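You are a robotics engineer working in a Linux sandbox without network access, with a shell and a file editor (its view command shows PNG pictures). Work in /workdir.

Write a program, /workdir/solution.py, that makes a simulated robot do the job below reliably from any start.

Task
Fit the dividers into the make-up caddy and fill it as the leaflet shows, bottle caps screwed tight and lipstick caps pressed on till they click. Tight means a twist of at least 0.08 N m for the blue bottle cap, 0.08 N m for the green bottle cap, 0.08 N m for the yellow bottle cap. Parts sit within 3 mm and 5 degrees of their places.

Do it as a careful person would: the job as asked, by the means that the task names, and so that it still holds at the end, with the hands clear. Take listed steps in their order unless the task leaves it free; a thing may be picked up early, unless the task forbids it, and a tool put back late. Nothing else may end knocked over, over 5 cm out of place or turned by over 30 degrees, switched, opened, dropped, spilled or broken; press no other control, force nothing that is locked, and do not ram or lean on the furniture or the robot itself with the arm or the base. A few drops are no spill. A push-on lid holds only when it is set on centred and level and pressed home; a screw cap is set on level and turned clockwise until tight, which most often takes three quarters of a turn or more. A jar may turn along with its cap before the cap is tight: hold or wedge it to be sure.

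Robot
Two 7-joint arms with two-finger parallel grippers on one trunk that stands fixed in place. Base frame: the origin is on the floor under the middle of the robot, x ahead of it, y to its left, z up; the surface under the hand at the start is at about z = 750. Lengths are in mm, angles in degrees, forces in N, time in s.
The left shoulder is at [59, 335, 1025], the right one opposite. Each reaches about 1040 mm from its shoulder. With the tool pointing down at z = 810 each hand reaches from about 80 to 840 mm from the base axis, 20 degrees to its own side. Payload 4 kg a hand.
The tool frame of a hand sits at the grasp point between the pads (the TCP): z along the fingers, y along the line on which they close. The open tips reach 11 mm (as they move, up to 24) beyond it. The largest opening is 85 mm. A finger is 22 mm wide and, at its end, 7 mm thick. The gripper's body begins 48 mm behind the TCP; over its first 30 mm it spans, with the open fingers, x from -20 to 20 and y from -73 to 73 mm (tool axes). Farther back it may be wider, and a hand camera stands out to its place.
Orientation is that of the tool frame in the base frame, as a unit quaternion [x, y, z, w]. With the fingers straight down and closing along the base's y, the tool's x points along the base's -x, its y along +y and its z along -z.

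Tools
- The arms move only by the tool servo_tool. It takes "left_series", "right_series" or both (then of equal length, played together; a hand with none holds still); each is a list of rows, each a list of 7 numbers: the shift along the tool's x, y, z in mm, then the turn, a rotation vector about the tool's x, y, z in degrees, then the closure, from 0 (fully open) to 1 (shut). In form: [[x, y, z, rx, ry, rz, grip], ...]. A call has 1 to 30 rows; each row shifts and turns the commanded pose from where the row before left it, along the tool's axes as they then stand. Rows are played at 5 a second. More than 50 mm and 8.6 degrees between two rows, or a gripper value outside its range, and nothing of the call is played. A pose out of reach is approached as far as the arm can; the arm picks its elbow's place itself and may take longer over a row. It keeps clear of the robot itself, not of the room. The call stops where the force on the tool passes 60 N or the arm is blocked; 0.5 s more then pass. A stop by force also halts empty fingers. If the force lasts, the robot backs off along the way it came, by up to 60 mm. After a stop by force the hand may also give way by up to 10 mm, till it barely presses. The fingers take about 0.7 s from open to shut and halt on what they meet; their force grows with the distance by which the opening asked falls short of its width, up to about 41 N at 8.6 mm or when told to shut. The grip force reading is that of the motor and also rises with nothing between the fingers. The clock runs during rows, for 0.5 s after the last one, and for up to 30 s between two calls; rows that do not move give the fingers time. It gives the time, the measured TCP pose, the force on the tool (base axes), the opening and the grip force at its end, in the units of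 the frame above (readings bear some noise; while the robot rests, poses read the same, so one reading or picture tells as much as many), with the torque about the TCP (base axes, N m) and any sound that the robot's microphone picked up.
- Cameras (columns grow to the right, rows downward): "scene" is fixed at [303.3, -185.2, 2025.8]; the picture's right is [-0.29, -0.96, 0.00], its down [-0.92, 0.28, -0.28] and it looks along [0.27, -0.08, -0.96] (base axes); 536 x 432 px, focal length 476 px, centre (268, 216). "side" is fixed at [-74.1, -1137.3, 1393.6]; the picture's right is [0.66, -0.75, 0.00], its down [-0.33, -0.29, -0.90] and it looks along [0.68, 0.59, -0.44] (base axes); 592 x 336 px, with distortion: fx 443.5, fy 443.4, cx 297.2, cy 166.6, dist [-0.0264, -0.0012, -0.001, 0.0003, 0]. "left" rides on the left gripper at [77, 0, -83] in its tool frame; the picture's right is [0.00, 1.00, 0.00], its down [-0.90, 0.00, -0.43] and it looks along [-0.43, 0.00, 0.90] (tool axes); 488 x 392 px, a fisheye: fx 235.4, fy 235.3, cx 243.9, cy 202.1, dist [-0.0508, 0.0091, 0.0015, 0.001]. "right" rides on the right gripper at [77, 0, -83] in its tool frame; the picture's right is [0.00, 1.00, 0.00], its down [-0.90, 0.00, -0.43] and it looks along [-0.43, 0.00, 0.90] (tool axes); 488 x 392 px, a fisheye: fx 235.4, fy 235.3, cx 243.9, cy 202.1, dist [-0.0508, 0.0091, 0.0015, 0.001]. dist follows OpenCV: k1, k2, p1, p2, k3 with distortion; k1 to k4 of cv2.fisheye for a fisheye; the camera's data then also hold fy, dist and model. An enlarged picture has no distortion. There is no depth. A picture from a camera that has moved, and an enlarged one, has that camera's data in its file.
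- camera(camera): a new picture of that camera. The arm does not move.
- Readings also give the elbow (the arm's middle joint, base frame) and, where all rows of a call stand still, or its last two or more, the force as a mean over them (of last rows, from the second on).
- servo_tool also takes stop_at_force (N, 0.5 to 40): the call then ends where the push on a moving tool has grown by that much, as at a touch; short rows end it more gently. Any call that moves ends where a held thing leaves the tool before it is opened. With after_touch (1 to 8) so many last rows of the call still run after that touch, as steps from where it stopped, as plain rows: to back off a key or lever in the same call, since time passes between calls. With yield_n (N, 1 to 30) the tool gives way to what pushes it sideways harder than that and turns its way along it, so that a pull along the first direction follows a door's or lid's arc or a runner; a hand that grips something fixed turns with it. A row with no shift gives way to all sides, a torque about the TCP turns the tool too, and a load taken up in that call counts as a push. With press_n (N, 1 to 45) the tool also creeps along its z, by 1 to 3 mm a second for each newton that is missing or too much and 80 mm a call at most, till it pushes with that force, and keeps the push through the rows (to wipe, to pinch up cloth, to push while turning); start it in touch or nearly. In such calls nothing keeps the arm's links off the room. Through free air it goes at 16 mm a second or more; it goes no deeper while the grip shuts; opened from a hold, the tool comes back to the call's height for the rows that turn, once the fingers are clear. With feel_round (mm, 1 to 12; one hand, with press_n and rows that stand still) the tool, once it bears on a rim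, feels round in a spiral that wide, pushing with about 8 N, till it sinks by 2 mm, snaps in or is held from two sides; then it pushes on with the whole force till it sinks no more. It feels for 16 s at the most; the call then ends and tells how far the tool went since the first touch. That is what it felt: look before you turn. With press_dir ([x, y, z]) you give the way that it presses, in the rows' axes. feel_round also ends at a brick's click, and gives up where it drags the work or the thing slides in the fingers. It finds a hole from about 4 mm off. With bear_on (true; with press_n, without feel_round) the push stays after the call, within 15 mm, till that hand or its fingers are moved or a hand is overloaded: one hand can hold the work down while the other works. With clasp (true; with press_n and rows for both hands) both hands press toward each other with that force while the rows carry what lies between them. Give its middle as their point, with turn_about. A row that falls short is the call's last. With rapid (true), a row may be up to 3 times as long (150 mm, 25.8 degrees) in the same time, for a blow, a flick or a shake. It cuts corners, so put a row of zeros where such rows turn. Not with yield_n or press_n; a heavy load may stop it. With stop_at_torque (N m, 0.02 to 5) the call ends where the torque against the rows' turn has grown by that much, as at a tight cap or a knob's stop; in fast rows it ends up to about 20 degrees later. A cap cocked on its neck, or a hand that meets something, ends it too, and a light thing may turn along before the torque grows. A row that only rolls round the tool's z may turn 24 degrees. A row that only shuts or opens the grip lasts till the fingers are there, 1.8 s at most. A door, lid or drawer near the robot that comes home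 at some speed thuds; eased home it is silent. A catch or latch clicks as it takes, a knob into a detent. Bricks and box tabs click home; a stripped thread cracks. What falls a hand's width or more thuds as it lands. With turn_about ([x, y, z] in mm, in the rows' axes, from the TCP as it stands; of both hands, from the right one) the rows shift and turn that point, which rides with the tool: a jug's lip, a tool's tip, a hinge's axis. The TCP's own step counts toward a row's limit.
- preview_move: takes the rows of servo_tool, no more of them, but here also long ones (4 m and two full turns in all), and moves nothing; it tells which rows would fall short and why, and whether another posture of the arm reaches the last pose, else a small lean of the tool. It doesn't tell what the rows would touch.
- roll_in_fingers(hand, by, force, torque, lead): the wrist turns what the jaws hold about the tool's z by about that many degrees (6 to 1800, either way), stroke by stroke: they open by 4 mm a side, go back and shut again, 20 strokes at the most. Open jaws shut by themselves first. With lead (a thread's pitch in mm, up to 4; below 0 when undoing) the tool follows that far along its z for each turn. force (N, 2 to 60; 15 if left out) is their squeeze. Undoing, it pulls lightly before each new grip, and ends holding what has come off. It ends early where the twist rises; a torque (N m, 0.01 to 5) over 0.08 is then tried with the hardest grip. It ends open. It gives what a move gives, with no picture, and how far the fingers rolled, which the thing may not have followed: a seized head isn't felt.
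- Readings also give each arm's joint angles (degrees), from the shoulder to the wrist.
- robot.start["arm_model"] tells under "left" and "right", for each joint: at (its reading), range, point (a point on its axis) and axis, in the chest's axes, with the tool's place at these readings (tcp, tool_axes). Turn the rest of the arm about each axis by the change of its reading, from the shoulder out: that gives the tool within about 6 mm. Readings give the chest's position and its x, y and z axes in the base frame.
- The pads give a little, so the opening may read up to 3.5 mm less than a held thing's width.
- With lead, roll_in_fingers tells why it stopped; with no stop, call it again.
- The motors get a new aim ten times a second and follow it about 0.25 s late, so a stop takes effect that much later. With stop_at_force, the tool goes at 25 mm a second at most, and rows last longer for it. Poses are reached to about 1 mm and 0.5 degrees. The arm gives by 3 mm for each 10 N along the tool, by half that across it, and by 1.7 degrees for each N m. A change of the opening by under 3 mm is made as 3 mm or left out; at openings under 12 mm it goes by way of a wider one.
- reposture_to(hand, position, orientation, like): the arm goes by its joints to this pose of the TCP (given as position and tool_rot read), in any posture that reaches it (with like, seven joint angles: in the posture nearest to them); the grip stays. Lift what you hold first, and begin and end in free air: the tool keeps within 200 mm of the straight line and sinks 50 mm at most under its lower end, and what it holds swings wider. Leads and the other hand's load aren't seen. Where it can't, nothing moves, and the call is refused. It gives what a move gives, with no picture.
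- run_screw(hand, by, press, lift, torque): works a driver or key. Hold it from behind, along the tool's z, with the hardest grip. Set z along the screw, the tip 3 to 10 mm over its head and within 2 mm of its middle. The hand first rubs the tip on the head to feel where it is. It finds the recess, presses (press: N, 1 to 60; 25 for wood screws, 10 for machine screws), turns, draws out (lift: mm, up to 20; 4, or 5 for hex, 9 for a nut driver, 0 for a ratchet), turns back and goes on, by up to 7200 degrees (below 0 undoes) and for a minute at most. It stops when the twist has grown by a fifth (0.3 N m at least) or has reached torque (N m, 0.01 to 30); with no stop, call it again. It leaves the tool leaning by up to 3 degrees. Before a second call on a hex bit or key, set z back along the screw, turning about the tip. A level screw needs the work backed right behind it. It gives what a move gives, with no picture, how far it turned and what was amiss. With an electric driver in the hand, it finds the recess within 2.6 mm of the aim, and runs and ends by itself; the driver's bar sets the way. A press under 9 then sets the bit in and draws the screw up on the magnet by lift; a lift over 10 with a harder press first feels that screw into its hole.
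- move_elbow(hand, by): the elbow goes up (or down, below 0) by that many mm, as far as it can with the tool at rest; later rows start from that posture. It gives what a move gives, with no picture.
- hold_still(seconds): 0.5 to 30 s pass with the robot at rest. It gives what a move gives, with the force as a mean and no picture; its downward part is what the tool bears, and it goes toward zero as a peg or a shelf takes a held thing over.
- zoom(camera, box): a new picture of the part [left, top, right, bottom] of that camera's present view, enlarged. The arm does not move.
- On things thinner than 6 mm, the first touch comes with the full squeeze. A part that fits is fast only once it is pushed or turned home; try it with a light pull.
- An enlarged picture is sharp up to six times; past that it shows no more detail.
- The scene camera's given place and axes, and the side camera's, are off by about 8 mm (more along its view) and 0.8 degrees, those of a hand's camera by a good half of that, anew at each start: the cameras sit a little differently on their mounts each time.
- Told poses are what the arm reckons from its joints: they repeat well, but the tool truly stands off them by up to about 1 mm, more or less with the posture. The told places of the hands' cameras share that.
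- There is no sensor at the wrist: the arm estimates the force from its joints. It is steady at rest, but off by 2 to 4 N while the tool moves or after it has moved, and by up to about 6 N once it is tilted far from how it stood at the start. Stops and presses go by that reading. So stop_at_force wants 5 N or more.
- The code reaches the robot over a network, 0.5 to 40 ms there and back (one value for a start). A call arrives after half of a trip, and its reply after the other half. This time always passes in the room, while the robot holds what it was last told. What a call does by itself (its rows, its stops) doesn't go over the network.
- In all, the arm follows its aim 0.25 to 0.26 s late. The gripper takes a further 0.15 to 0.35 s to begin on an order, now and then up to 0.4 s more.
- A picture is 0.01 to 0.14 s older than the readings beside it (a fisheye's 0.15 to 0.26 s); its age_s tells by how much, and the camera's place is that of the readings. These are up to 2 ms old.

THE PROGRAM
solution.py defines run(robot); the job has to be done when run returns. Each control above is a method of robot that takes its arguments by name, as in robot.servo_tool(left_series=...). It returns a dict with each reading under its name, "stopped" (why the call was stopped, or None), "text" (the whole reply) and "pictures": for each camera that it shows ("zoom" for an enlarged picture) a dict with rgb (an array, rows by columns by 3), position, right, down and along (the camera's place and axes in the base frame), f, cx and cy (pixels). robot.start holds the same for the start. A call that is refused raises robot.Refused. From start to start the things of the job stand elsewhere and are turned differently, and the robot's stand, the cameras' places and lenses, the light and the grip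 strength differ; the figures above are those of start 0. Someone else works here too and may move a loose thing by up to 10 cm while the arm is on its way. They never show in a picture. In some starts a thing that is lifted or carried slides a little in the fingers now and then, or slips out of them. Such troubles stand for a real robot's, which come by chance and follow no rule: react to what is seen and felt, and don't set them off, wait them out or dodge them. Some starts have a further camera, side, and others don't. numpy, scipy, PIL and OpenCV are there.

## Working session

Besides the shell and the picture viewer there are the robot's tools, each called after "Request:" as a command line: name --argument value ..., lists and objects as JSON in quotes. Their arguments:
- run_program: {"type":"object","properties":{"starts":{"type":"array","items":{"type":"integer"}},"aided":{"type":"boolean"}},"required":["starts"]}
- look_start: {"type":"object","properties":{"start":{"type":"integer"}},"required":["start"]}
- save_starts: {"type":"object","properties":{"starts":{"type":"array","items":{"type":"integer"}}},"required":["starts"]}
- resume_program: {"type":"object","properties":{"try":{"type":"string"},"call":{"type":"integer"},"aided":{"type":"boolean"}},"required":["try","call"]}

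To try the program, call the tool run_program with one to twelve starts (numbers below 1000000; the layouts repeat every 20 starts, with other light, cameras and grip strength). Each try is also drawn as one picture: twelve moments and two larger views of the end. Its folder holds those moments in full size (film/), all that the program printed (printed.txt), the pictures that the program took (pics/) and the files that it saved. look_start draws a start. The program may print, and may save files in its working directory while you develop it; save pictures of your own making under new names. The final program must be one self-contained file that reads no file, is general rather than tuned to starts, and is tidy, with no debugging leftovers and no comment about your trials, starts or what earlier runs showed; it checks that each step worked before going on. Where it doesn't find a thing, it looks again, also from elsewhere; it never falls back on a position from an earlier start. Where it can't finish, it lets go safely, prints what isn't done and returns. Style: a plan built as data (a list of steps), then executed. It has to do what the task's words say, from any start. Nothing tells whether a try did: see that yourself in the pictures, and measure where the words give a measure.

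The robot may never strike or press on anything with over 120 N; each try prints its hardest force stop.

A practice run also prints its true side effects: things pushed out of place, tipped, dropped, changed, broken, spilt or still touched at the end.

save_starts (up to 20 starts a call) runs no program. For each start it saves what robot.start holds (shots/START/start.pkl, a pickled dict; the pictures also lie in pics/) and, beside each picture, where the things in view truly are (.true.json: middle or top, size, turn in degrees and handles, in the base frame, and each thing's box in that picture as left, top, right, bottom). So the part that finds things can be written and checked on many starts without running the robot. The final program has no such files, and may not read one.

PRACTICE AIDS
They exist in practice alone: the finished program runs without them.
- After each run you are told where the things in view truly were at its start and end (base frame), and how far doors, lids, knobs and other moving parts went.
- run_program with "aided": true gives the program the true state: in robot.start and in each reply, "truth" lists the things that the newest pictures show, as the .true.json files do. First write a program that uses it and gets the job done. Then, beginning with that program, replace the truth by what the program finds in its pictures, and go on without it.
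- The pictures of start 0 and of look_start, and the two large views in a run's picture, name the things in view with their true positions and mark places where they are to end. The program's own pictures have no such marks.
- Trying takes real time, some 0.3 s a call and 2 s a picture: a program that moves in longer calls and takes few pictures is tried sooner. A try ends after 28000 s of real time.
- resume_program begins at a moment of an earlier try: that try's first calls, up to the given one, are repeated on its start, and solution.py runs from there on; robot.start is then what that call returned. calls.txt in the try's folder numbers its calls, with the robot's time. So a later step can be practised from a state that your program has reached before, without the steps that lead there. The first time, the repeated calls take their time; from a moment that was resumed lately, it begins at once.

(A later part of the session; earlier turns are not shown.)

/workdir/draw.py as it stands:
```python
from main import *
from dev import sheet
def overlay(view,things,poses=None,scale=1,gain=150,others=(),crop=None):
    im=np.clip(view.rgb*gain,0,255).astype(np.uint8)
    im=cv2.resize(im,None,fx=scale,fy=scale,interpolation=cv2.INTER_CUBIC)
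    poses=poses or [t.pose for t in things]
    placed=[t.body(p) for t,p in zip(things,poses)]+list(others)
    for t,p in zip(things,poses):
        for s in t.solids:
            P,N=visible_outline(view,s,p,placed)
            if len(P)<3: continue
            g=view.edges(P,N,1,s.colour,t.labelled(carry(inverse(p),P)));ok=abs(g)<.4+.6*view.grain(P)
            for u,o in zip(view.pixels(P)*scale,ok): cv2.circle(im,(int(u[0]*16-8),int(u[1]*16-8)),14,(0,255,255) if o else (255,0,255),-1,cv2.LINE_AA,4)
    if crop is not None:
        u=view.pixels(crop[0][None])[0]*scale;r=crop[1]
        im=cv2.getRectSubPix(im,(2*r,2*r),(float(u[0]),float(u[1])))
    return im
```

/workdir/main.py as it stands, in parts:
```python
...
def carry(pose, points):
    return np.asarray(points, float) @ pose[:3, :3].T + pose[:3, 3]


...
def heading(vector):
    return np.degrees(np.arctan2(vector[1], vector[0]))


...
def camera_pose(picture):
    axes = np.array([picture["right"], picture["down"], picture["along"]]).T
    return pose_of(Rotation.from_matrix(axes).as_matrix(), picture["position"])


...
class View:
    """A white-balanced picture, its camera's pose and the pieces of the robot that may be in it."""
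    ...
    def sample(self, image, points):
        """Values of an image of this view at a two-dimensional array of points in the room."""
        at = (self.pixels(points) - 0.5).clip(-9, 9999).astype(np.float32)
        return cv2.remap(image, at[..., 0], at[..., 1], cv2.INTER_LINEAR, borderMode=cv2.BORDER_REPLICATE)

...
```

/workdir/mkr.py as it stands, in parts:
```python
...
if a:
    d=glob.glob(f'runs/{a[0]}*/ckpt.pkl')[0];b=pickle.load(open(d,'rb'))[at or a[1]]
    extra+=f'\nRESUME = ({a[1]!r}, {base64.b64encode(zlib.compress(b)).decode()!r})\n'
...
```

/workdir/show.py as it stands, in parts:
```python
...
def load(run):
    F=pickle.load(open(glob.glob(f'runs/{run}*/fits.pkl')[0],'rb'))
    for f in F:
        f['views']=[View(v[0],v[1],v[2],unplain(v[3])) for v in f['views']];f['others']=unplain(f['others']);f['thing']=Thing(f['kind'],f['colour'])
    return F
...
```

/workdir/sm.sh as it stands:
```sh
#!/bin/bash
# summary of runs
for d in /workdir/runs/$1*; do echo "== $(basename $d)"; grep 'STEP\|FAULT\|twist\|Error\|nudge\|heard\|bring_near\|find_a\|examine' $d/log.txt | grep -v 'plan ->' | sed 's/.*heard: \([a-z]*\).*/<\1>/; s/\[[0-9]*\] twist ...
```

Request:
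run_program --starts '[1,2,3,4]' --aided true

```text
start 1: the program ran to its end; ended at 1217 s after 843 calls; force stops 0; side effects: none; picture: runs/024_start1/film.png
truly, at the start (base frame, mm): cream make-up caddy middle [598.0, 24.0, 775.0], turned -89.0 degrees; long pink divider middle [689.0, 318.0, 780.0], turned -89.0 degrees; short pink divider middle [690.0, 270.0, 780.0], turned -89.0 degrees; short pink divider middle [690.0, 222.0, 780.0], turned -89.0 degrees; red lipstick middle [576.0, 224.0, 791.0], turned -169.0 degrees; orange lipstick middle [750.0, 357.0, 791.0], turned -142.0 degrees; purple lipstick middle [751.0, 128.0, 791.0], turned 20.0 degrees; blue lotion bottle middle [759.0, -125.0, 792.0], turned -16.0 degrees; green lotion bottle middle [503.0, -114.0, 792.0], turned -119.0 degrees; yellow lotion bottle middle [549.0, -228.0, 792.0], turned -123.0 degrees; red lipstick cap middle [661.0, -184.0, 773.0], turned -22.0 degrees; orange lipstick cap middle [762.0, -183.0, 773.0], turned 29.0 degrees; purple lipstick cap middle [672.0, 37.0, 773.0], turned 1.0 degrees; blue bottle cap middle [508.0, -25.0, 766.0], turned 76.0 degrees; green bottle cap middle [497.0, 33.0, 766.0], turned 44.0 degrees; yellow bottle cap middle [691.0, 122.0, 766.0], turned -76.0 degrees
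truly, at the end (base frame, mm): cream make-up caddy middle [365.0, 2.0, 769.0], turned -94.0 degrees; long pink divider middle [360.0, 2.0, 776.0], turned 176.0 degrees; short pink divider middle [364.0, -19.0, 776.0], turned -94.0 degrees; short pink divider middle [367.0, 24.0, 776.0], turned -94.0 degrees; red lipstick middle [344.0, 48.0, 793.0], turned 113.0 degrees; orange lipstick middle [340.0, 4.0, 793.0], turned -85.0 degrees; purple lipstick middle [339.0, -41.0, 793.0], turned 59.0 degrees; blue lotion bottle middle [386.0, 46.0, 794.0], turned 176.0 degrees; green lotion bottle middle [383.0, 1.0, 794.0], turned -4.0 degrees; yellow lotion bottle middle [378.0, -44.0, 794.0], turned -4.0 degrees; red lipstick cap middle [344.0, 48.0, 818.0], turned -79.0 degrees; orange lipstick cap middle [340.0, 4.0, 818.0], turned -37.0 degrees; purple lipstick cap middle [339.0, -41.0, 818.0], turned -53.0 degrees; blue bottle cap middle [386.0, 46.0, 830.0], turned -180.0 degrees; green bottle cap middle [383.0, 1.0, 830.0], turned -124.0 degrees; yellow bottle cap middle [378.0, -44.0, 830.0], turned 99.0 degrees
green bottle cap: the green bottle cap is not where it was
The caddy is filled.

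start 2: the program ran to its end; ended at 1164 s after 753 calls; force stops 0; side effects: none; picture: runs/024_start2/film.png
truly, at the start (base frame, mm): cream make-up caddy middle [551.0, 0.0, 775.0], turned 133.0 degrees; long pink divider middle [693.0, 282.0, 780.0], turned -87.0 degrees; short pink divider middle [695.0, 234.0, 780.0], turned -87.0 degrees; short pink divider middle [698.0, 186.0, 780.0], turned -87.0 degrees; red lipstick middle [577.0, 156.0, 791.0], turned 76.0 degrees; orange lipstick middle [626.0, 207.0, 791.0], turned -155.0 degrees; purple lipstick middle [524.0, 303.0, 791.0], turned -10.0 degrees; blue lotion bottle middle [666.0, -139.0, 792.0], turned 37.0 degrees; green lotion bottle middle [771.0, -167.0, 792.0], turned 152.0 degrees; yellow lotion bottle middle [772.0, 143.0, 792.0], turned -134.0 degrees; red lipstick cap middle [798.0, -338.0, 773.0], turned -176.0 degrees; orange lipstick cap middle [700.0, -197.0, 773.0], turned 36.0 degrees; purple lipstick cap middle [727.0, -271.0, 773.0], turned 9.0 degrees; blue bottle cap middle [514.0, -281.0, 766.0], turned 130.0 degrees; green bottle cap middle [523.0, -163.0, 766.0], turned -106.0 degrees; yellow bottle cap middle [510.0, -213.0, 766.0], turned 163.0 degrees
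truly, at the end (base frame, mm): cream make-up caddy middle [365.0, 2.0, 769.0], turned -90.0 degrees; long pink divider middle [360.0, 2.0, 776.0], turned 180.0 degrees; short pink divider middle [365.0, -19.0, 776.0], turned -90.0 degrees; short pink divider middle [366.0, 25.0, 776.0], turned -90.0 degrees; red lipstick middle [365.0, 170.0, 786.0], turned -35.0 degrees; orange lipstick middle [626.0, 207.0, 791.0], turned -155.0 degrees; purple lipstick middle [524.0, 303.0, 791.0], turned -10.0 degrees; blue lotion bottle middle [383.0, 47.0, 794.0], turned 91.0 degrees; green lotion bottle middle [381.0, 1.0, 794.0], turned -90.0 degrees; yellow lotion bottle middle [383.0, -42.0, 794.0], turned -90.0 degrees; red lipstick cap middle [798.0, -338.0, 773.0], turned -176.0 degrees; orange lipstick cap middle [700.0, -197.0, 773.0], turned 36.0 degrees; purple lipstick cap middle [727.0, -271.0, 773.0], turned 9.0 degrees; blue bottle cap middle [383.0, 47.0, 830.0], turned -137.0 degrees; green bottle cap middle [381.0, 1.0, 830.0], turned -43.0 degrees; yellow bottle cap middle [383.0, -42.0, 830.0], turned -140.0 degrees
red lipstick: the red lipstick has slipped from the fingers
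red lipstick: the cream caddy is not where it was
red lipstick: the left arm did not arrive (out of reach)
red lipstick: the left arm did not arrive (out of reach)
red lipstick: the left arm did not arrive (out of reach)
red lipstick: the left arm did not arrive (out of reach)
Not done: red lipstick, orange lipstick, purple lipstick, red lipstick cap, orange lipstick cap, purple lipstick cap, all parts

start 3: the program ran to its end; ended at 1271 s after 849 calls; force stops 0; side effects: none; picture: runs/024_start3/film.png
truly, at the start (base frame, mm): cream make-up caddy middle [606.0, -26.0, 775.0], turned -87.0 degrees; long pink divider middle [688.0, 271.0, 780.0], turned -87.0 degrees; short pink divider middle [690.0, 223.0, 780.0], turned -87.0 degrees; short pink divider middle [692.0, 175.0, 780.0], turned -87.0 degrees; red lipstick middle [613.0, 88.0, 791.0], turned 90.0 degrees; orange lipstick middle [761.0, 173.0, 791.0], turned -129.0 degrees; purple lipstick middle [512.0, 160.0, 791.0], turned -177.0 degrees; blue lotion bottle middle [693.0, 7.0, 792.0], turned 40.0 degrees; green lotion bottle middle [751.0, -4.0, 792.0], turned -179.0 degrees; yellow lotion bottle middle [509.0, -126.0, 792.0], turned -89.0 degrees; red lipstick cap middle [508.0, -57.0, 773.0], turned 111.0 degrees; orange lipstick cap middle [719.0, -332.0, 773.0], turned -152.0 degrees; purple lipstick cap middle [634.0, -199.0, 773.0], turned 174.0 degrees; blue bottle cap middle [558.0, -185.0, 766.0], turned -66.0 degrees; green bottle cap middle [568.0, 81.0, 766.0], turned -109.0 degrees; yellow bottle cap middle [487.0, -14.0, 766.0], turned -103.0 degrees
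truly, at the end (base frame, mm): cream make-up caddy middle [363.0, 3.0, 769.0], turned -94.0 degrees; long pink divider middle [357.0, 3.0, 776.0], turned 176.0 degrees; short pink divider middle [361.0, -19.0, 776.0], turned -94.0 degrees; short pink divider middle [364.0, 25.0, 776.0], turned -94.0 degrees; red lipstick middle [341.0, 48.0, 793.0], turned 25.0 degrees; orange lipstick middle [341.0, 3.0, 793.0], turned -78.0 degrees; purple lipstick middle [512.0, 160.0, 791.0], turned -177.0 degrees; blue lotion bottle middle [382.0, 46.0, 794.0], turned -3.0 degrees; green lotion bottle middle [380.0, 2.0, 794.0], turned 86.0 degrees; yellow lotion bottle middle [376.0, -44.0, 794.0], turned -5.0 degrees; red lipstick cap middle [508.0, -57.0, 773.0], turned 111.0 degrees; orange lipstick cap middle [719.0, -332.0, 773.0], turned -152.0 degrees; purple lipstick cap middle [634.0, -199.0, 773.0], turned 174.0 degrees; blue bottle cap middle [382.0, 46.0, 830.0], turned 35.0 degrees; green bottle cap middle [380.0, 2.0, 830.0], turned -34.0 degrees; yellow bottle cap middle [376.0, -44.0, 830.0], turned 59.0 degrees
orange lipstick: the orange lipstick is not where it was
orange lipstick: the orange lipstick is not where it was
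orange lipstick: the orange lipstick is not to be seen
orange lipstick: the orange lipstick is not to be seen
orange lipstick: the orange lipstick is not to be seen
orange lipstick: the orange lipstick is not to be seen
Not done: orange lipstick, purple lipstick, red lipstick cap, orange lipstick cap, purple lipstick cap, all parts

start 4: the program ran to its end; ended at 959 s after 629 calls; force stops 0; side effects: trolley was pushed out of place; lint roller was pushed out of place; picture: runs/024_start4/film.png
truly, at the start (base frame, mm): cream make-up caddy middle [644.0, -97.0, 775.0], turned 12.0 degrees; long pink divider middle [714.0, 240.0, 780.0], turned -90.0 degrees; short pink divider middle [714.0, 192.0, 780.0], turned -90.0 degrees; short pink divider middle [714.0, 144.0, 780.0], turned -90.0 degrees; red lipstick middle [504.0, 45.0, 791.0], turned 77.0 degrees; orange lipstick middle [508.0, 170.0, 791.0], turned 18.0 degrees; purple lipstick middle [525.0, -43.0, 791.0], turned 24.0 degrees; blue lotion bottle middle [620.0, -220.0, 792.0], turned 73.0 degrees; green lotion bottle middle [780.0, -273.0, 792.0], turned -5.0 degrees; yellow lotion bottle middle [680.0, 66.0, 792.0], turned -109.0 degrees; red lipstick cap middle [732.0, -311.0, 773.0], turned -84.0 degrees; orange lipstick cap middle [826.0, -344.0, 767.0], turned -86.0 degrees; purple lipstick cap middle [645.0, -340.0, 773.0], turned 147.0 degrees; blue bottle cap middle [737.0, 31.0, 766.0], turned -169.0 degrees; green bottle cap middle [787.0, 158.0, 766.0], turned 11.0 degrees; yellow bottle cap middle [531.0, -283.0, 766.0], turned -31.0 degrees
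truly, at the end (base frame, mm): cream make-up caddy middle [366.0, 0.0, 769.0], turned 89.0 degrees; long pink divider middle [372.0, -1.0, 776.0], turned 179.0 degrees; short pink divider middle [366.0, -23.0, 776.0], turned 89.0 degrees; short pink divider middle [366.0, 22.0, 776.0], turned 89.0 degrees; red lipstick middle [504.0, 45.0, 791.0], turned 77.0 degrees; orange lipstick middle [508.0, 170.0, 791.0], turned 18.0 degrees; purple lipstick middle [525.0, -43.0, 791.0], turned 24.0 degrees; blue lotion bottle middle [348.0, -44.0, 794.0], turned 89.0 degrees; green lotion bottle middle [350.0, -1.0, 794.0], turned 90.0 degrees; yellow lotion bottle middle [349.0, 47.0, 794.0], turned 89.0 degrees; red lipstick cap middle [732.0, -311.0, 773.0], turned -84.0 degrees; orange lipstick cap middle [826.0, -344.0, 767.0], turned -86.0 degrees; purple lipstick cap middle [645.0, -340.0, 773.0], turned 147.0 degrees; blue bottle cap middle [348.0, -44.0, 830.0], turned 67.0 degrees; green bottle cap middle [350.0, -1.0, 830.0], turned -105.0 degrees; yellow bottle cap middle [365.0, -170.0, 760.0], turned -16.0 degrees
long divider: the pink long divider has slipped from the fingers
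yellow bottle: the caddy is not where it was
green bottle cap: the left arm did not arrive (stopped in row 13 (left hand): the arm was blocked; the commanded pose is now the measured one)
yellow bottle cap: the yellow bottle cap has slipped from the fingers
yellow bottle cap: the yellow bottle cap does not go on
yellow bottle cap: the yellow bottle cap does not go on
yellow bottle cap: the yellow bottle cap does not go on
yellow bottle cap: the yellow bottle cap does not go on
yellow bottle cap: the yellow bottle cap does not go on
Not done: yellow bottle cap, red lipstick, orange lipstick, purple lipstick, red lipstick cap, orange lipstick cap, purple lipstick cap, all parts
```

```bash
cd /workdir && ./sm.sh 024; cat lg.py show.py
```

```text
== 024_start1
[0] the cameras [8] the desk [8] find_all [34] caddy [52] longD [82] first shortD [112] second shortD [142] blueB [142] examine blueB [178] greenB [206] yellowB [233] blueB cap ~-0.02 ~0.05 ~0.02 ~0.02 ~-0.02 ~0.08 ~0.0 ~0.21 ~0.41 [307] blueB+ nudge [331] greenB cap [336] FAULT the greenB cap is not where it was [338] find_again greenB cap [348] greenB cap+ ~0.04 ~0.01 ~0.02 ~-0.01 ~0.05 ~0.15 ~0.02 ~0.37 ~0.31 [420] greenB+ nudge nudge [464] yellowB cap ~0.03 ~0.08 ~0.0 ~-0.02 ~-0.02 ~-0.07 ~-0.03 ~0.11 ~0.27 ~0.15 [546] yellowB+ nudge [572] redL nudge [619] orangeL [619] examine orangeL nudge [673] purpleL nudge [719] redL cap <snap> [744] redL+ [750] orangeL cap [750] examine orangeL cap [756] bring_near orangeL cap <snap> [794] orangeL+ [800] purpleL cap <snap> [824] purpleL+ [830] all parts 
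== 024_start2
[0] the cameras [8] the desk [8] find_all [34] caddy [52] longD [85] first shortD [115] second shortD [145] blueB [180] greenB [180] bring_near greenB [230] yellowB [230] examine yellowB [237] bring_near yellowB [279] blueB cap ~-0.11 ~0.06 ~0.07 ~0.04 ~-0.14 ~-0.1 ~0.05 ~0.13 ~0.11 ~0.22 ~0.15 [367] blueB+ nudge [391] greenB cap ~0.12 ~0.06 ~-0.07 ~-0.01 ~0.12 ~-0.03 ~-0.01 ~0.03 ~0.06 ~0.17 ~0.11 ~0.08 ~0.13 ~0.2 ~0.4 [510] greenB+ nudge [534] yellowB cap ~-0.05 ~0.02 ~0.01 ~0.02 ~0.07 ~-0.01 ~0.01 ~0.17 ~0.46 [609] yellowB+ nudge [634] redL [644] FAULT the redL has slipped from the fingers [646] find_again redL [656] find_all [684] redL+ [697] FAULT the cream caddy is not where it was [699] find_again cream caddy [708] find_all [736] redL++ [738] FAULT the left arm did not arrive (out of reach) [740] redL+++ [741] FAULT the left arm did not arrive (out of reach) [743] redL++++ [744] FAULT the left arm did not arrive (out of reach) [746] redL+++++ [747] FAULT the left arm did not arrive (out of reach) 
== 024_start3
[0] the cameras [8] the desk [8] find_all [34] caddy [52] longD [80] first shortD [111] second shortD [143] blueB [171] greenB [171] bring_near greenB [215] yellowB [243] blueB cap ~0.06 ~-0.01 ~0.0 ~0.02 ~0.01 ~-0.04 ~0.0 ~0.31 ~0.29 [317] blueB+ nudge [341] greenB cap ~0.02 ~-0.05 ~0.01 ~-0.03 ~0.05 ~-0.01 ~-0.02 ~0.05 ~0.22 ~0.18 [426] greenB+ nudge nudge [471] yellowB cap ~-0.02 ~0.02 ~0.0 ~0.02 ~0.02 ~-0.01 ~0.04 ~0.09 ~0.27 ~0.1 ~0.26 ~0.18 [567] yellowB+ nudge [593] redL nudge [638] orangeL [638] examine orangeL nudge [675] FAULT the orangeL is not where it was [677] find_again orangeL [687] find_all [715] orangeL+ [715] examine orangeL [721] bring_near orangeL [725] FAULT the orangeL is not where it was [727] find_again orangeL [737] find_all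 [764] orangeL++ [764] FAULT the orangeL is not to be seen [766] find_again orangeL [766] find_all [792] orangeL+++ [792] FAULT the orangeL is not to be seen [794] find_again orangeL [794] find_all [820] orangeL++++ [820] FAULT the orangeL is not to be seen [822] find_again orangeL [822] find_all [848] orangeL+++++ [848] FAULT the orangeL is not to be seen 
== 024_start4
[0] the cameras [8] the desk [8] find_all [34] caddy [52] longD [61] FAULT the pink longD has slipped from the fingers [63] find_again pink longD [73] longD+ [103] first shortD [135] second shortD [165] blueB [193] greenB [193] examine greenB [227] yellowB [256] FAULT the caddy is not where it was [258] find_again cream caddy [268] yellowB+ [274] blueB cap [274] bring_near blueB cap ~0.01 ~-0.06 ~-0.03 ~0.04 ~0.01 ~-0.01 ~-0.01 ~0.13 ~0.38 ~0.37 [370] blueB+ nudge [394] greenB cap [394] examine greenB cap [395] FAULT the left arm did not arrive (stopped in row 13 (left hand): the arm was blocked; the commanded pose is now the measured one) [397] greenB cap+ [397] examine greenB cap [403] bring_near greenB cap ~0.06 ~-0.02 ~0.01 ~-0.07 ~-0.03 ~0.0 ~0.0 ~0.47 ~0.36 [491] greenB+ nudge [516] yellowB cap [526] FAULT the yellowB cap has slipped from the fingers [528] find_again yellowB cap [538] yellowB cap+ [559] FAULT the yellowB cap does not go on [562] yellowB cap++ [574] FAULT the yellowB cap does not go on [577] yellowB cap+++ [589] FAULT the yellowB cap does not go on [592] yellowB cap++++ [606] FAULT the yellowB cap does not go on [609] yellowB cap+++++ [622] FAULT the yellowB cap does not go on 
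import re,sys,glob
L=open(glob.glob(f'runs/{sys.argv[1]}*/log.txt')[0]).read().split('\n')
for l in L:
    if 'truth' in l: print('  ',re.sub(r"[\[\]()',]|\.0|blue|crea",'',l.split('truth')[1]))
    else: print(re.sub(r"\{.*\}| t [\d.]+ ",'',l)[:int(sys.argv[2]) if len(sys.argv)>2 else 200])
"""show.py run i j k ...: overlay of logged fits"""
import sys,pickle,glob
from draw import *
def unplain(b):
    out=[]
    for solids,pose in b:
        ss=[]
        for d in solids: s=Solid.__new__(Solid);s.axes=[0,1,2];s.__dict__.update(d);ss.append(s)
        out.append((ss,pose))
    return out
def load(run):
    F=pickle.load(open(glob.glob(f'runs/{run}*/fits.pkl')[0],'rb'))
    for f in F:
        f['views']=[View(v[0],v[1],v[2],unplain(v[3])) for v in f['views']];f['others']=unplain(f['others']);f['thing']=Thing(f['kind'],f['colour'])
    return F
if __name__=='__main__':
    F=load(sys.argv[1]);ims=[]
    for a in sys.argv[2:]:
        i,_,k=a.partition('.');f=F[int(i)];im=overlay(f['views'][int(k or 0)],[f['thing']],[f['pose']],others=f['others'])
        cv2.putText(im,f"{a} {f['score']:.2f}",(4,16),0,.5,(255,255,0));ims.append(im)
    sheet(ims,cols=min(4,len(ims)) if len(ims)!=6 else 3,scale=.85)
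```

```bash
cd /workdir && python3 lg.py 024_start4 230 | awk '/\[394\] STEP/,/\[406\]/' | head -40; ls runs/024_start4 runs/024_start4/film
```

```text
[394] STEP green bottle cap
[394] examine green bottle cap cpu 33
[395]    l 13 [709.1 223.4 875.9] F [ 0.9 -0.2  2.6] Mz 0.04 w 38.0 0.1 j7 79.7 the left forearm leant on something, up to 16 N | stops so far: 1 | stopped in row 13 (left hand): the arm was blocked; the commanded pose is now the 
[395] FAULT the left arm did not arrive (stopped in row 13 (left hand): the arm was blocked; the commanded pose is now the measured one)
[397]    l 2 [708.9 223.6 875.9] F [ 0.8 -0.1  2.8] Mz 0.05 w 37.5 0.1 j7 79.7 stops so far: 1
[397] STEP green bottle cap+
[397] examine green bottle cap cpu 33
[398]    l 3 [745.2 243.3 875.4] F [-1.2 -0.7  1.2] Mz 0.12 w 38.0 0.0 j7 79.3 the left forearm leant on something, up to 8 N | stops so far: 1
[401]    l 6 [750.  133.6 875.5] F [ 1.1 -0.7  3.4] Mz 0.11 w 37.5 0.0 j7 43.1 stops so far: 1
[403] fit 109 green bottle cap views 2 score 0.9 moved [ 0.3 -0.1  1.4] [ 0.5  0.1 -1.9] at [786.5 157.9 766.5] err [-0.5 -0.1  0.5] yaw  tilt 0.15 0
[403] plan green bottle cap cpu 33
[403]   plan -> None
[403] bring_near green bottle cap cpu 33
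[403] plan green bottle cap cpu 33
[403]   plan -> ('left', 'lean', 20, 'twist', -36, 74)
[403] take green bottle cap cpu 34
[404]    l 1 [749.7 133.5 875.6] F [-0.2 -0.9  2.4] Mz 0.12 w 38.0 0.1 j7 43.1 stops so far: 1
[405]    l 8 [783.  162.6 811.9] F [ 0.  -1.6  2.8] Mz 0.05 w 38.0 0.1 j7 38.2 stops so far: 1
[407] fit 110 green bottle cap views 1 score 0.98 moved [ 0.3 -0.1  0. ] [-0.  -0.  -0.6] at [786.8 157.8 766.5] err [-0.2 -0.2  0.5] yaw  tilt 0.15 0
[408]    l 2 [783.8 161.3 811.2] F [ 1.3 -0.3  2.9] Mz 0.1 w 37.5 0.1 j7 39.3 stops so far: 1
[409]    l 5 [783.  162.3 787.5] F [-0.1  0.   1.4] Mz 0.2 w 37.5 0.0 j7 38.8 stops so far: 1
[410]    l 1 [783.  162.4 787.6] F [0.  0.3 1.4] Mz 0.15 w 25.5 34.0 j7 38.8 stops so far: 1
[411]    l 5 [782.4 162.9 812.7] F [ 1.2 -1.8  0.9] Mz -0.09 w 25.5 34.9 j7 38.5 stops so far: 1
[411] put_down cpu 34
[412]    l 28 [360.6 166.1 799.3] F [ 2.1 -1.2  2.7] Mz 0.22 w 25.5 34.0 j7 -104.2 stops so far: 1
[414] fit 111 green bottle cap views 1 score 0.89 moved [-0.2 -0.   0.1] [-0.1 -0.2 -0. ] at [365.  169.9 778.3] err [ 0.  -0.1  0.3] yaw  tilt 0.47 0
[415]    l 2 [361.3 166.6 786.9] F [ 1.5 -3.4  1.7] Mz 0.25 w 25.5 34.5 j7 -105.0 stops so far: 1
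[416]    l 7 [360.8 165.4 781.6] F [ 1.3 -2.1  1.7] Mz 0.27 w 25.5 34.2 j7 -105.2 stops so far: 1 | stopped in row 6 (left hand): touch
[417]    l 1 [360.8 165.4 781.5] F [ 1.3 -2.1  1.5] Mz 0.26 w 37.3 0.1 j7 -105.2 stops so far: 1
[418]    l 9 [360.5 165.4 875.3] F [ 1.9 -1.6  0.1] Mz 0.11 w 37.3 0.0 j7 -101.5 stops so far: 1
[418] plan green bottle cap cpu 34
[418]   plan -> ('left', 'lean', 0, 'twist', -62, 109)
[418] take green bottle cap cpu 34
[419]    l 1 [360.5 165.6 875. ] F [ 1.8 -1.6  0.2] Mz 0.12 w 37.3 0.0 j7 -101.6 stops so far: 1
[420]    l 25 [365.5 169.6 803.8] F [ 0.1 -1.6  2.3] Mz 0.11 w 37.3 0.1 j7 47.6 stops so far: 1
[422] fit 112 green bottle cap views 1 score 0.91 moved [-0.  -0.4 -0. ] [ 0.   0.  -0.3] at [365.  169.6 760. ] err [-0.  -0.4 -0. ] yaw  tilt 0.0 0
[423]    l 2 [365.4 169.8 802.6] F [ 0.6 -1.3  1.9] Mz 0.1 w 37.3 0.0 j7 47.9 stops so far: 1
[424]    l 5 [364.3 170.1 781.2] F [ 1.2 -2.   2.6] Mz 0.09 w 37.3 0.1 j7 46.5 stops so far: 1
[425]    l 1 [364.3 170.4 781.3] F [ 1.2 -1.8  1.1] Mz -0.02 w 25.5 34.4 j7 46.1 stops so far: 1
[426]    l 5 [364.6 169.8 806.1] F [ 2.6 -2.4  0.8] Mz -0.15 w 25.5 34.5 j7 47.5 stops so far: 1
runs/024_start4:
calls.txt
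ckpt.pkl
film
film.png
fits.pkl
log.txt
pics
printed.txt
solution.py

runs/024_start4/film:
00_0s.png
01_41s.png
02_78s.png
03_117s.png
04_170s.png
05_241s.png
06_300s.png
07_415s.png
08_568s.png
09_741s.png
10_825s.png
11_959s.pngTraceback (most recent call last):
  File "/workdir/lg.py", line 5, in <module>
    else: print(re.sub(r"\{.*\}| t [\d.]+ ",'',l)[:int(sys.argv[2]) if len(sys.argv)>2 else 200])
          ~~~~~^^^^^^^^^^^^^^^^^^^^^^^^^^^^^^^^^^^^^^^^^^^^^^^^^^^^^^^^^^^^^^^^^^^^^^^^^^^^^^^^^^
BrokenPipeError: [Errno 32] Broken pipe
```

View /workdir/runs/024_start4/film.png

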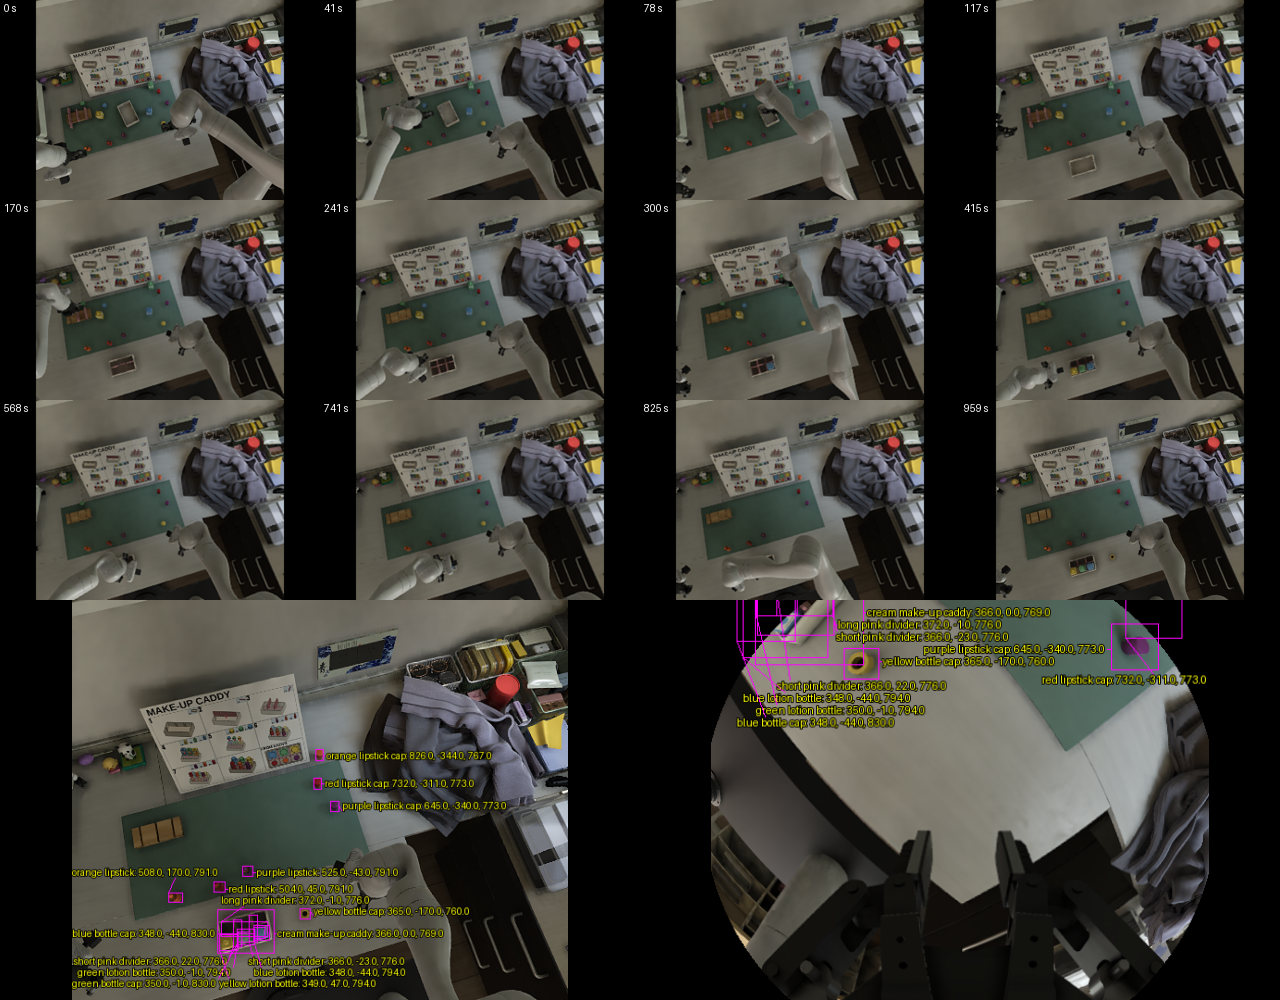

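```bash
cd /workdir && ls runs/024_start4/pics | head -20; ls shots/4/pics; python3 - <<'E'
import cv2,glob,numpy as np
fs=['start0/pics/000_side.png']+sorted(glob.glob('runs/024_start4/pics/*left*.png'))[:5]
print(fs)
ims=[cv2.imread(f) for f in fs]
H=max(i.shape[0] for i in ims);W=max(i.shape[1] for i in ims)
ims=[cv2.copyMakeBorder(i,0,H-i.shape[0],0,W-i.shape[1],0) for i in ims]
while len(ims)%3: ims.append(ims[0]*0)
im=np.vstack([np.hstack(ims[k:k+3]) for k in range(0,len(ims),3)])
cv2.imwrite('v/m.png',cv2.convertScaleAbs(im,alpha=1.5))
E
```

```text
000_left.json
000_left.png
000_right.json
000_right.png
000_scene.json
000_scene.png
000_side.json
000_side.png
005_zoom.json
005_zoom.png
010_zoom.json
010_zoom.png
014_right.json
014_right.png
017_right.json
017_right.png
022_left.json
022_left.png
026_left.json
026_left.png
000_left.json
000_left.png
000_left.true.json
000_right.json
000_right.png
000_right.true.json
000_scene.json
000_scene.png
000_scene.true.json
000_side.json
000_side.png
000_side.true.json
['start0/pics/000_side.png', 'runs/024_start4/pics/000_left.png', 'runs/024_start4/pics/022_left.png', 'runs/024_start4/pics/026_left.png', 'runs/024_start4/pics/030_left.png', 'runs/024_start4/pics/033_left.png']
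```

View /workdir/v/m.png

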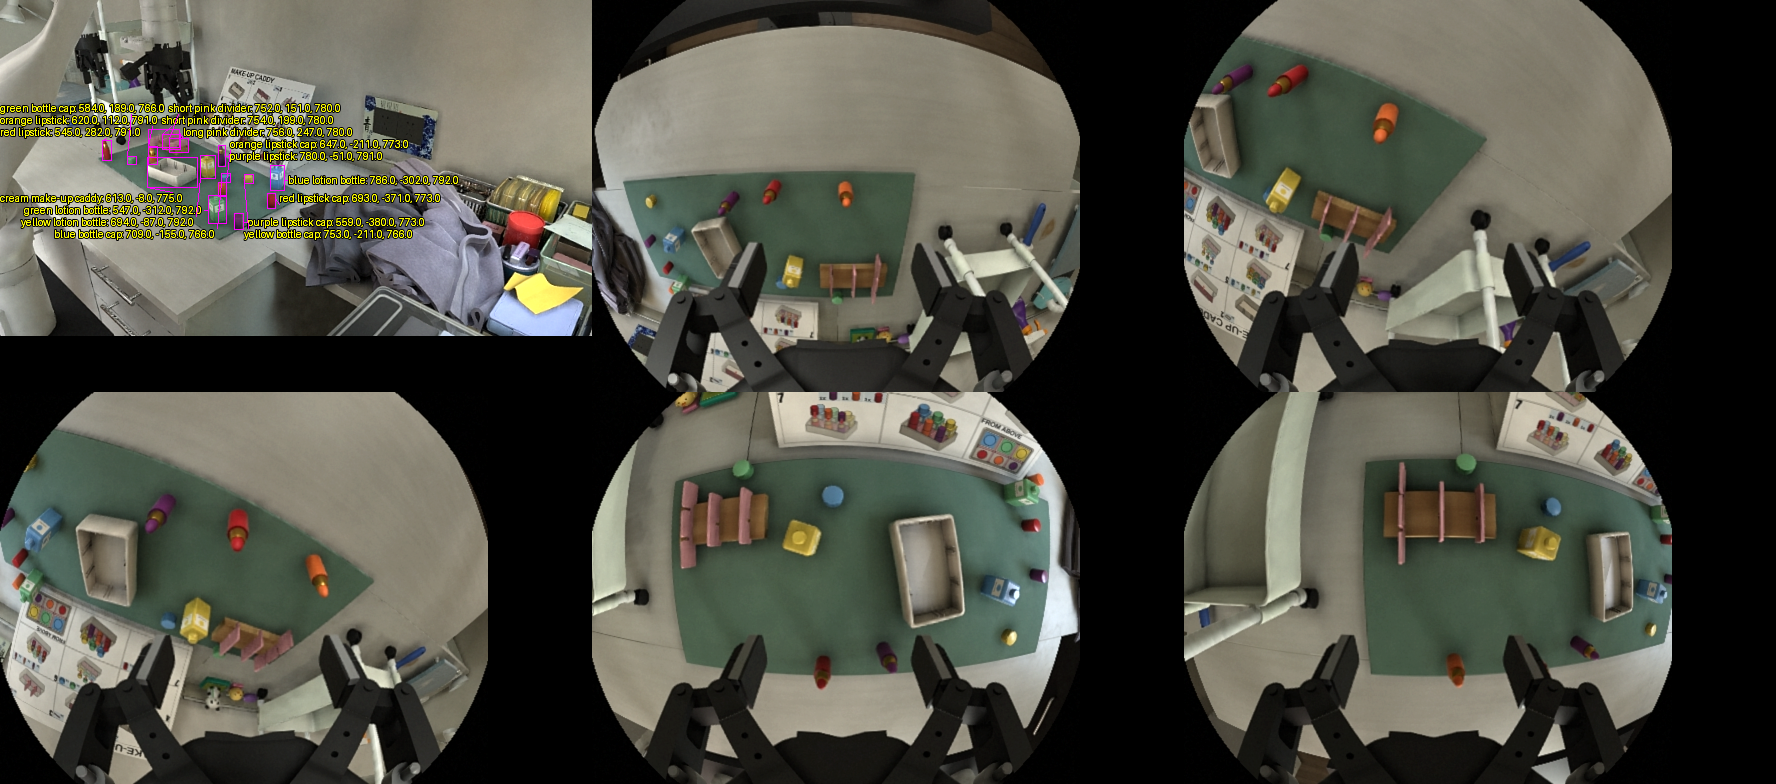

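```bash
cd /workdir && cat > tro.py <<'E'
import sys,glob,json,pickle
from draw import *
def loadv(f):
    d=json.load(open(f[:-4]+'.json'));d['rgb']=cv2.imread(f)[...,::-1].copy()
    return View(d,camera_pose(d),(200,200,200))
ims=[]
for run in sys.argv[2:]:
    d=glob.glob(f'runs/{run}*')[0]
    ck=pickle.load(open(d+'/ckpt.pkl','rb'));m=pickle.loads(ck['caddy'])['mat']
    print(d,m['pose'][:3,3],heading(m['pose'][:,0]),m['half'])
    fs=[f for f in sorted(glob.glob(d+'/pics/0[0-4]*left.png'))]
    for f in (fs[1],fs[4]):
        v=loadv(f)
        X,Y=np.mgrid[350:-350:-2,800:200:-2]
        P=carry(m['pose'],np.dstack([X,Y,np.full(X.shape,float(sys.argv[1])-756)]))
        im=(v.sample(v.rgb,P)*230).clip(0,255).astype(np.uint8)[...,::-1].copy()
        for y in range(300,800,100): cv2.line(im,((800-y)//2,0),((800-y)//2,350),(0,0,255),1);cv2.putText(im,str(y),((800-y)//2,12),0,.35,(0,255,255))
        for x in range(-300,301,100): cv2.line(im,(0,(350-x)//2),(300,(350-x)//2),(0,0,255),1);cv2.putText(im,str(x),(0,(350-x)//2),0,.35,(0,255,255))
        ims.append(im)
cv2.imwrite('v/m.png',np.vstack([np.hstack(ims[0::2]),np.hstack(ims[1::2])]))
E
python3 tro.py 758 024_start1 024_start2 024_start3 024_start4; cat runs/024_start4/pics/033_left.json | head -c 600
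```

```text
runs/024_start1 [616.5         23.99996948 756.        ] 0.0 [160.49996948 347.99993896]
runs/024_start2 [631.94598389 -14.12915039 756.        ] 2.7591078281402592 [160.8374176  349.20309448]
runs/024_start3 [625.28955078 -25.15472412 756.        ] 2.622400999069214 [160.04595947 349.58007812]
runs/024_start4 [639. -54. 756.] 0.0 [159. 348.]
{"position": [661.0, 205.3, 1059.6], "right": [-0.0024, -1.0, -0.0009], "down": [-0.9835, 0.0022, 0.1807], "along": [-0.1807, 0.0014, -0.9835], "f": 235.4, "cx": 243.9, "cy": 202.1, "fy": 235.3, "dist": [-0.0508, 0.0091, 0.0015, 0.001], "model": "fisheye", "age_s": 0.179}
```

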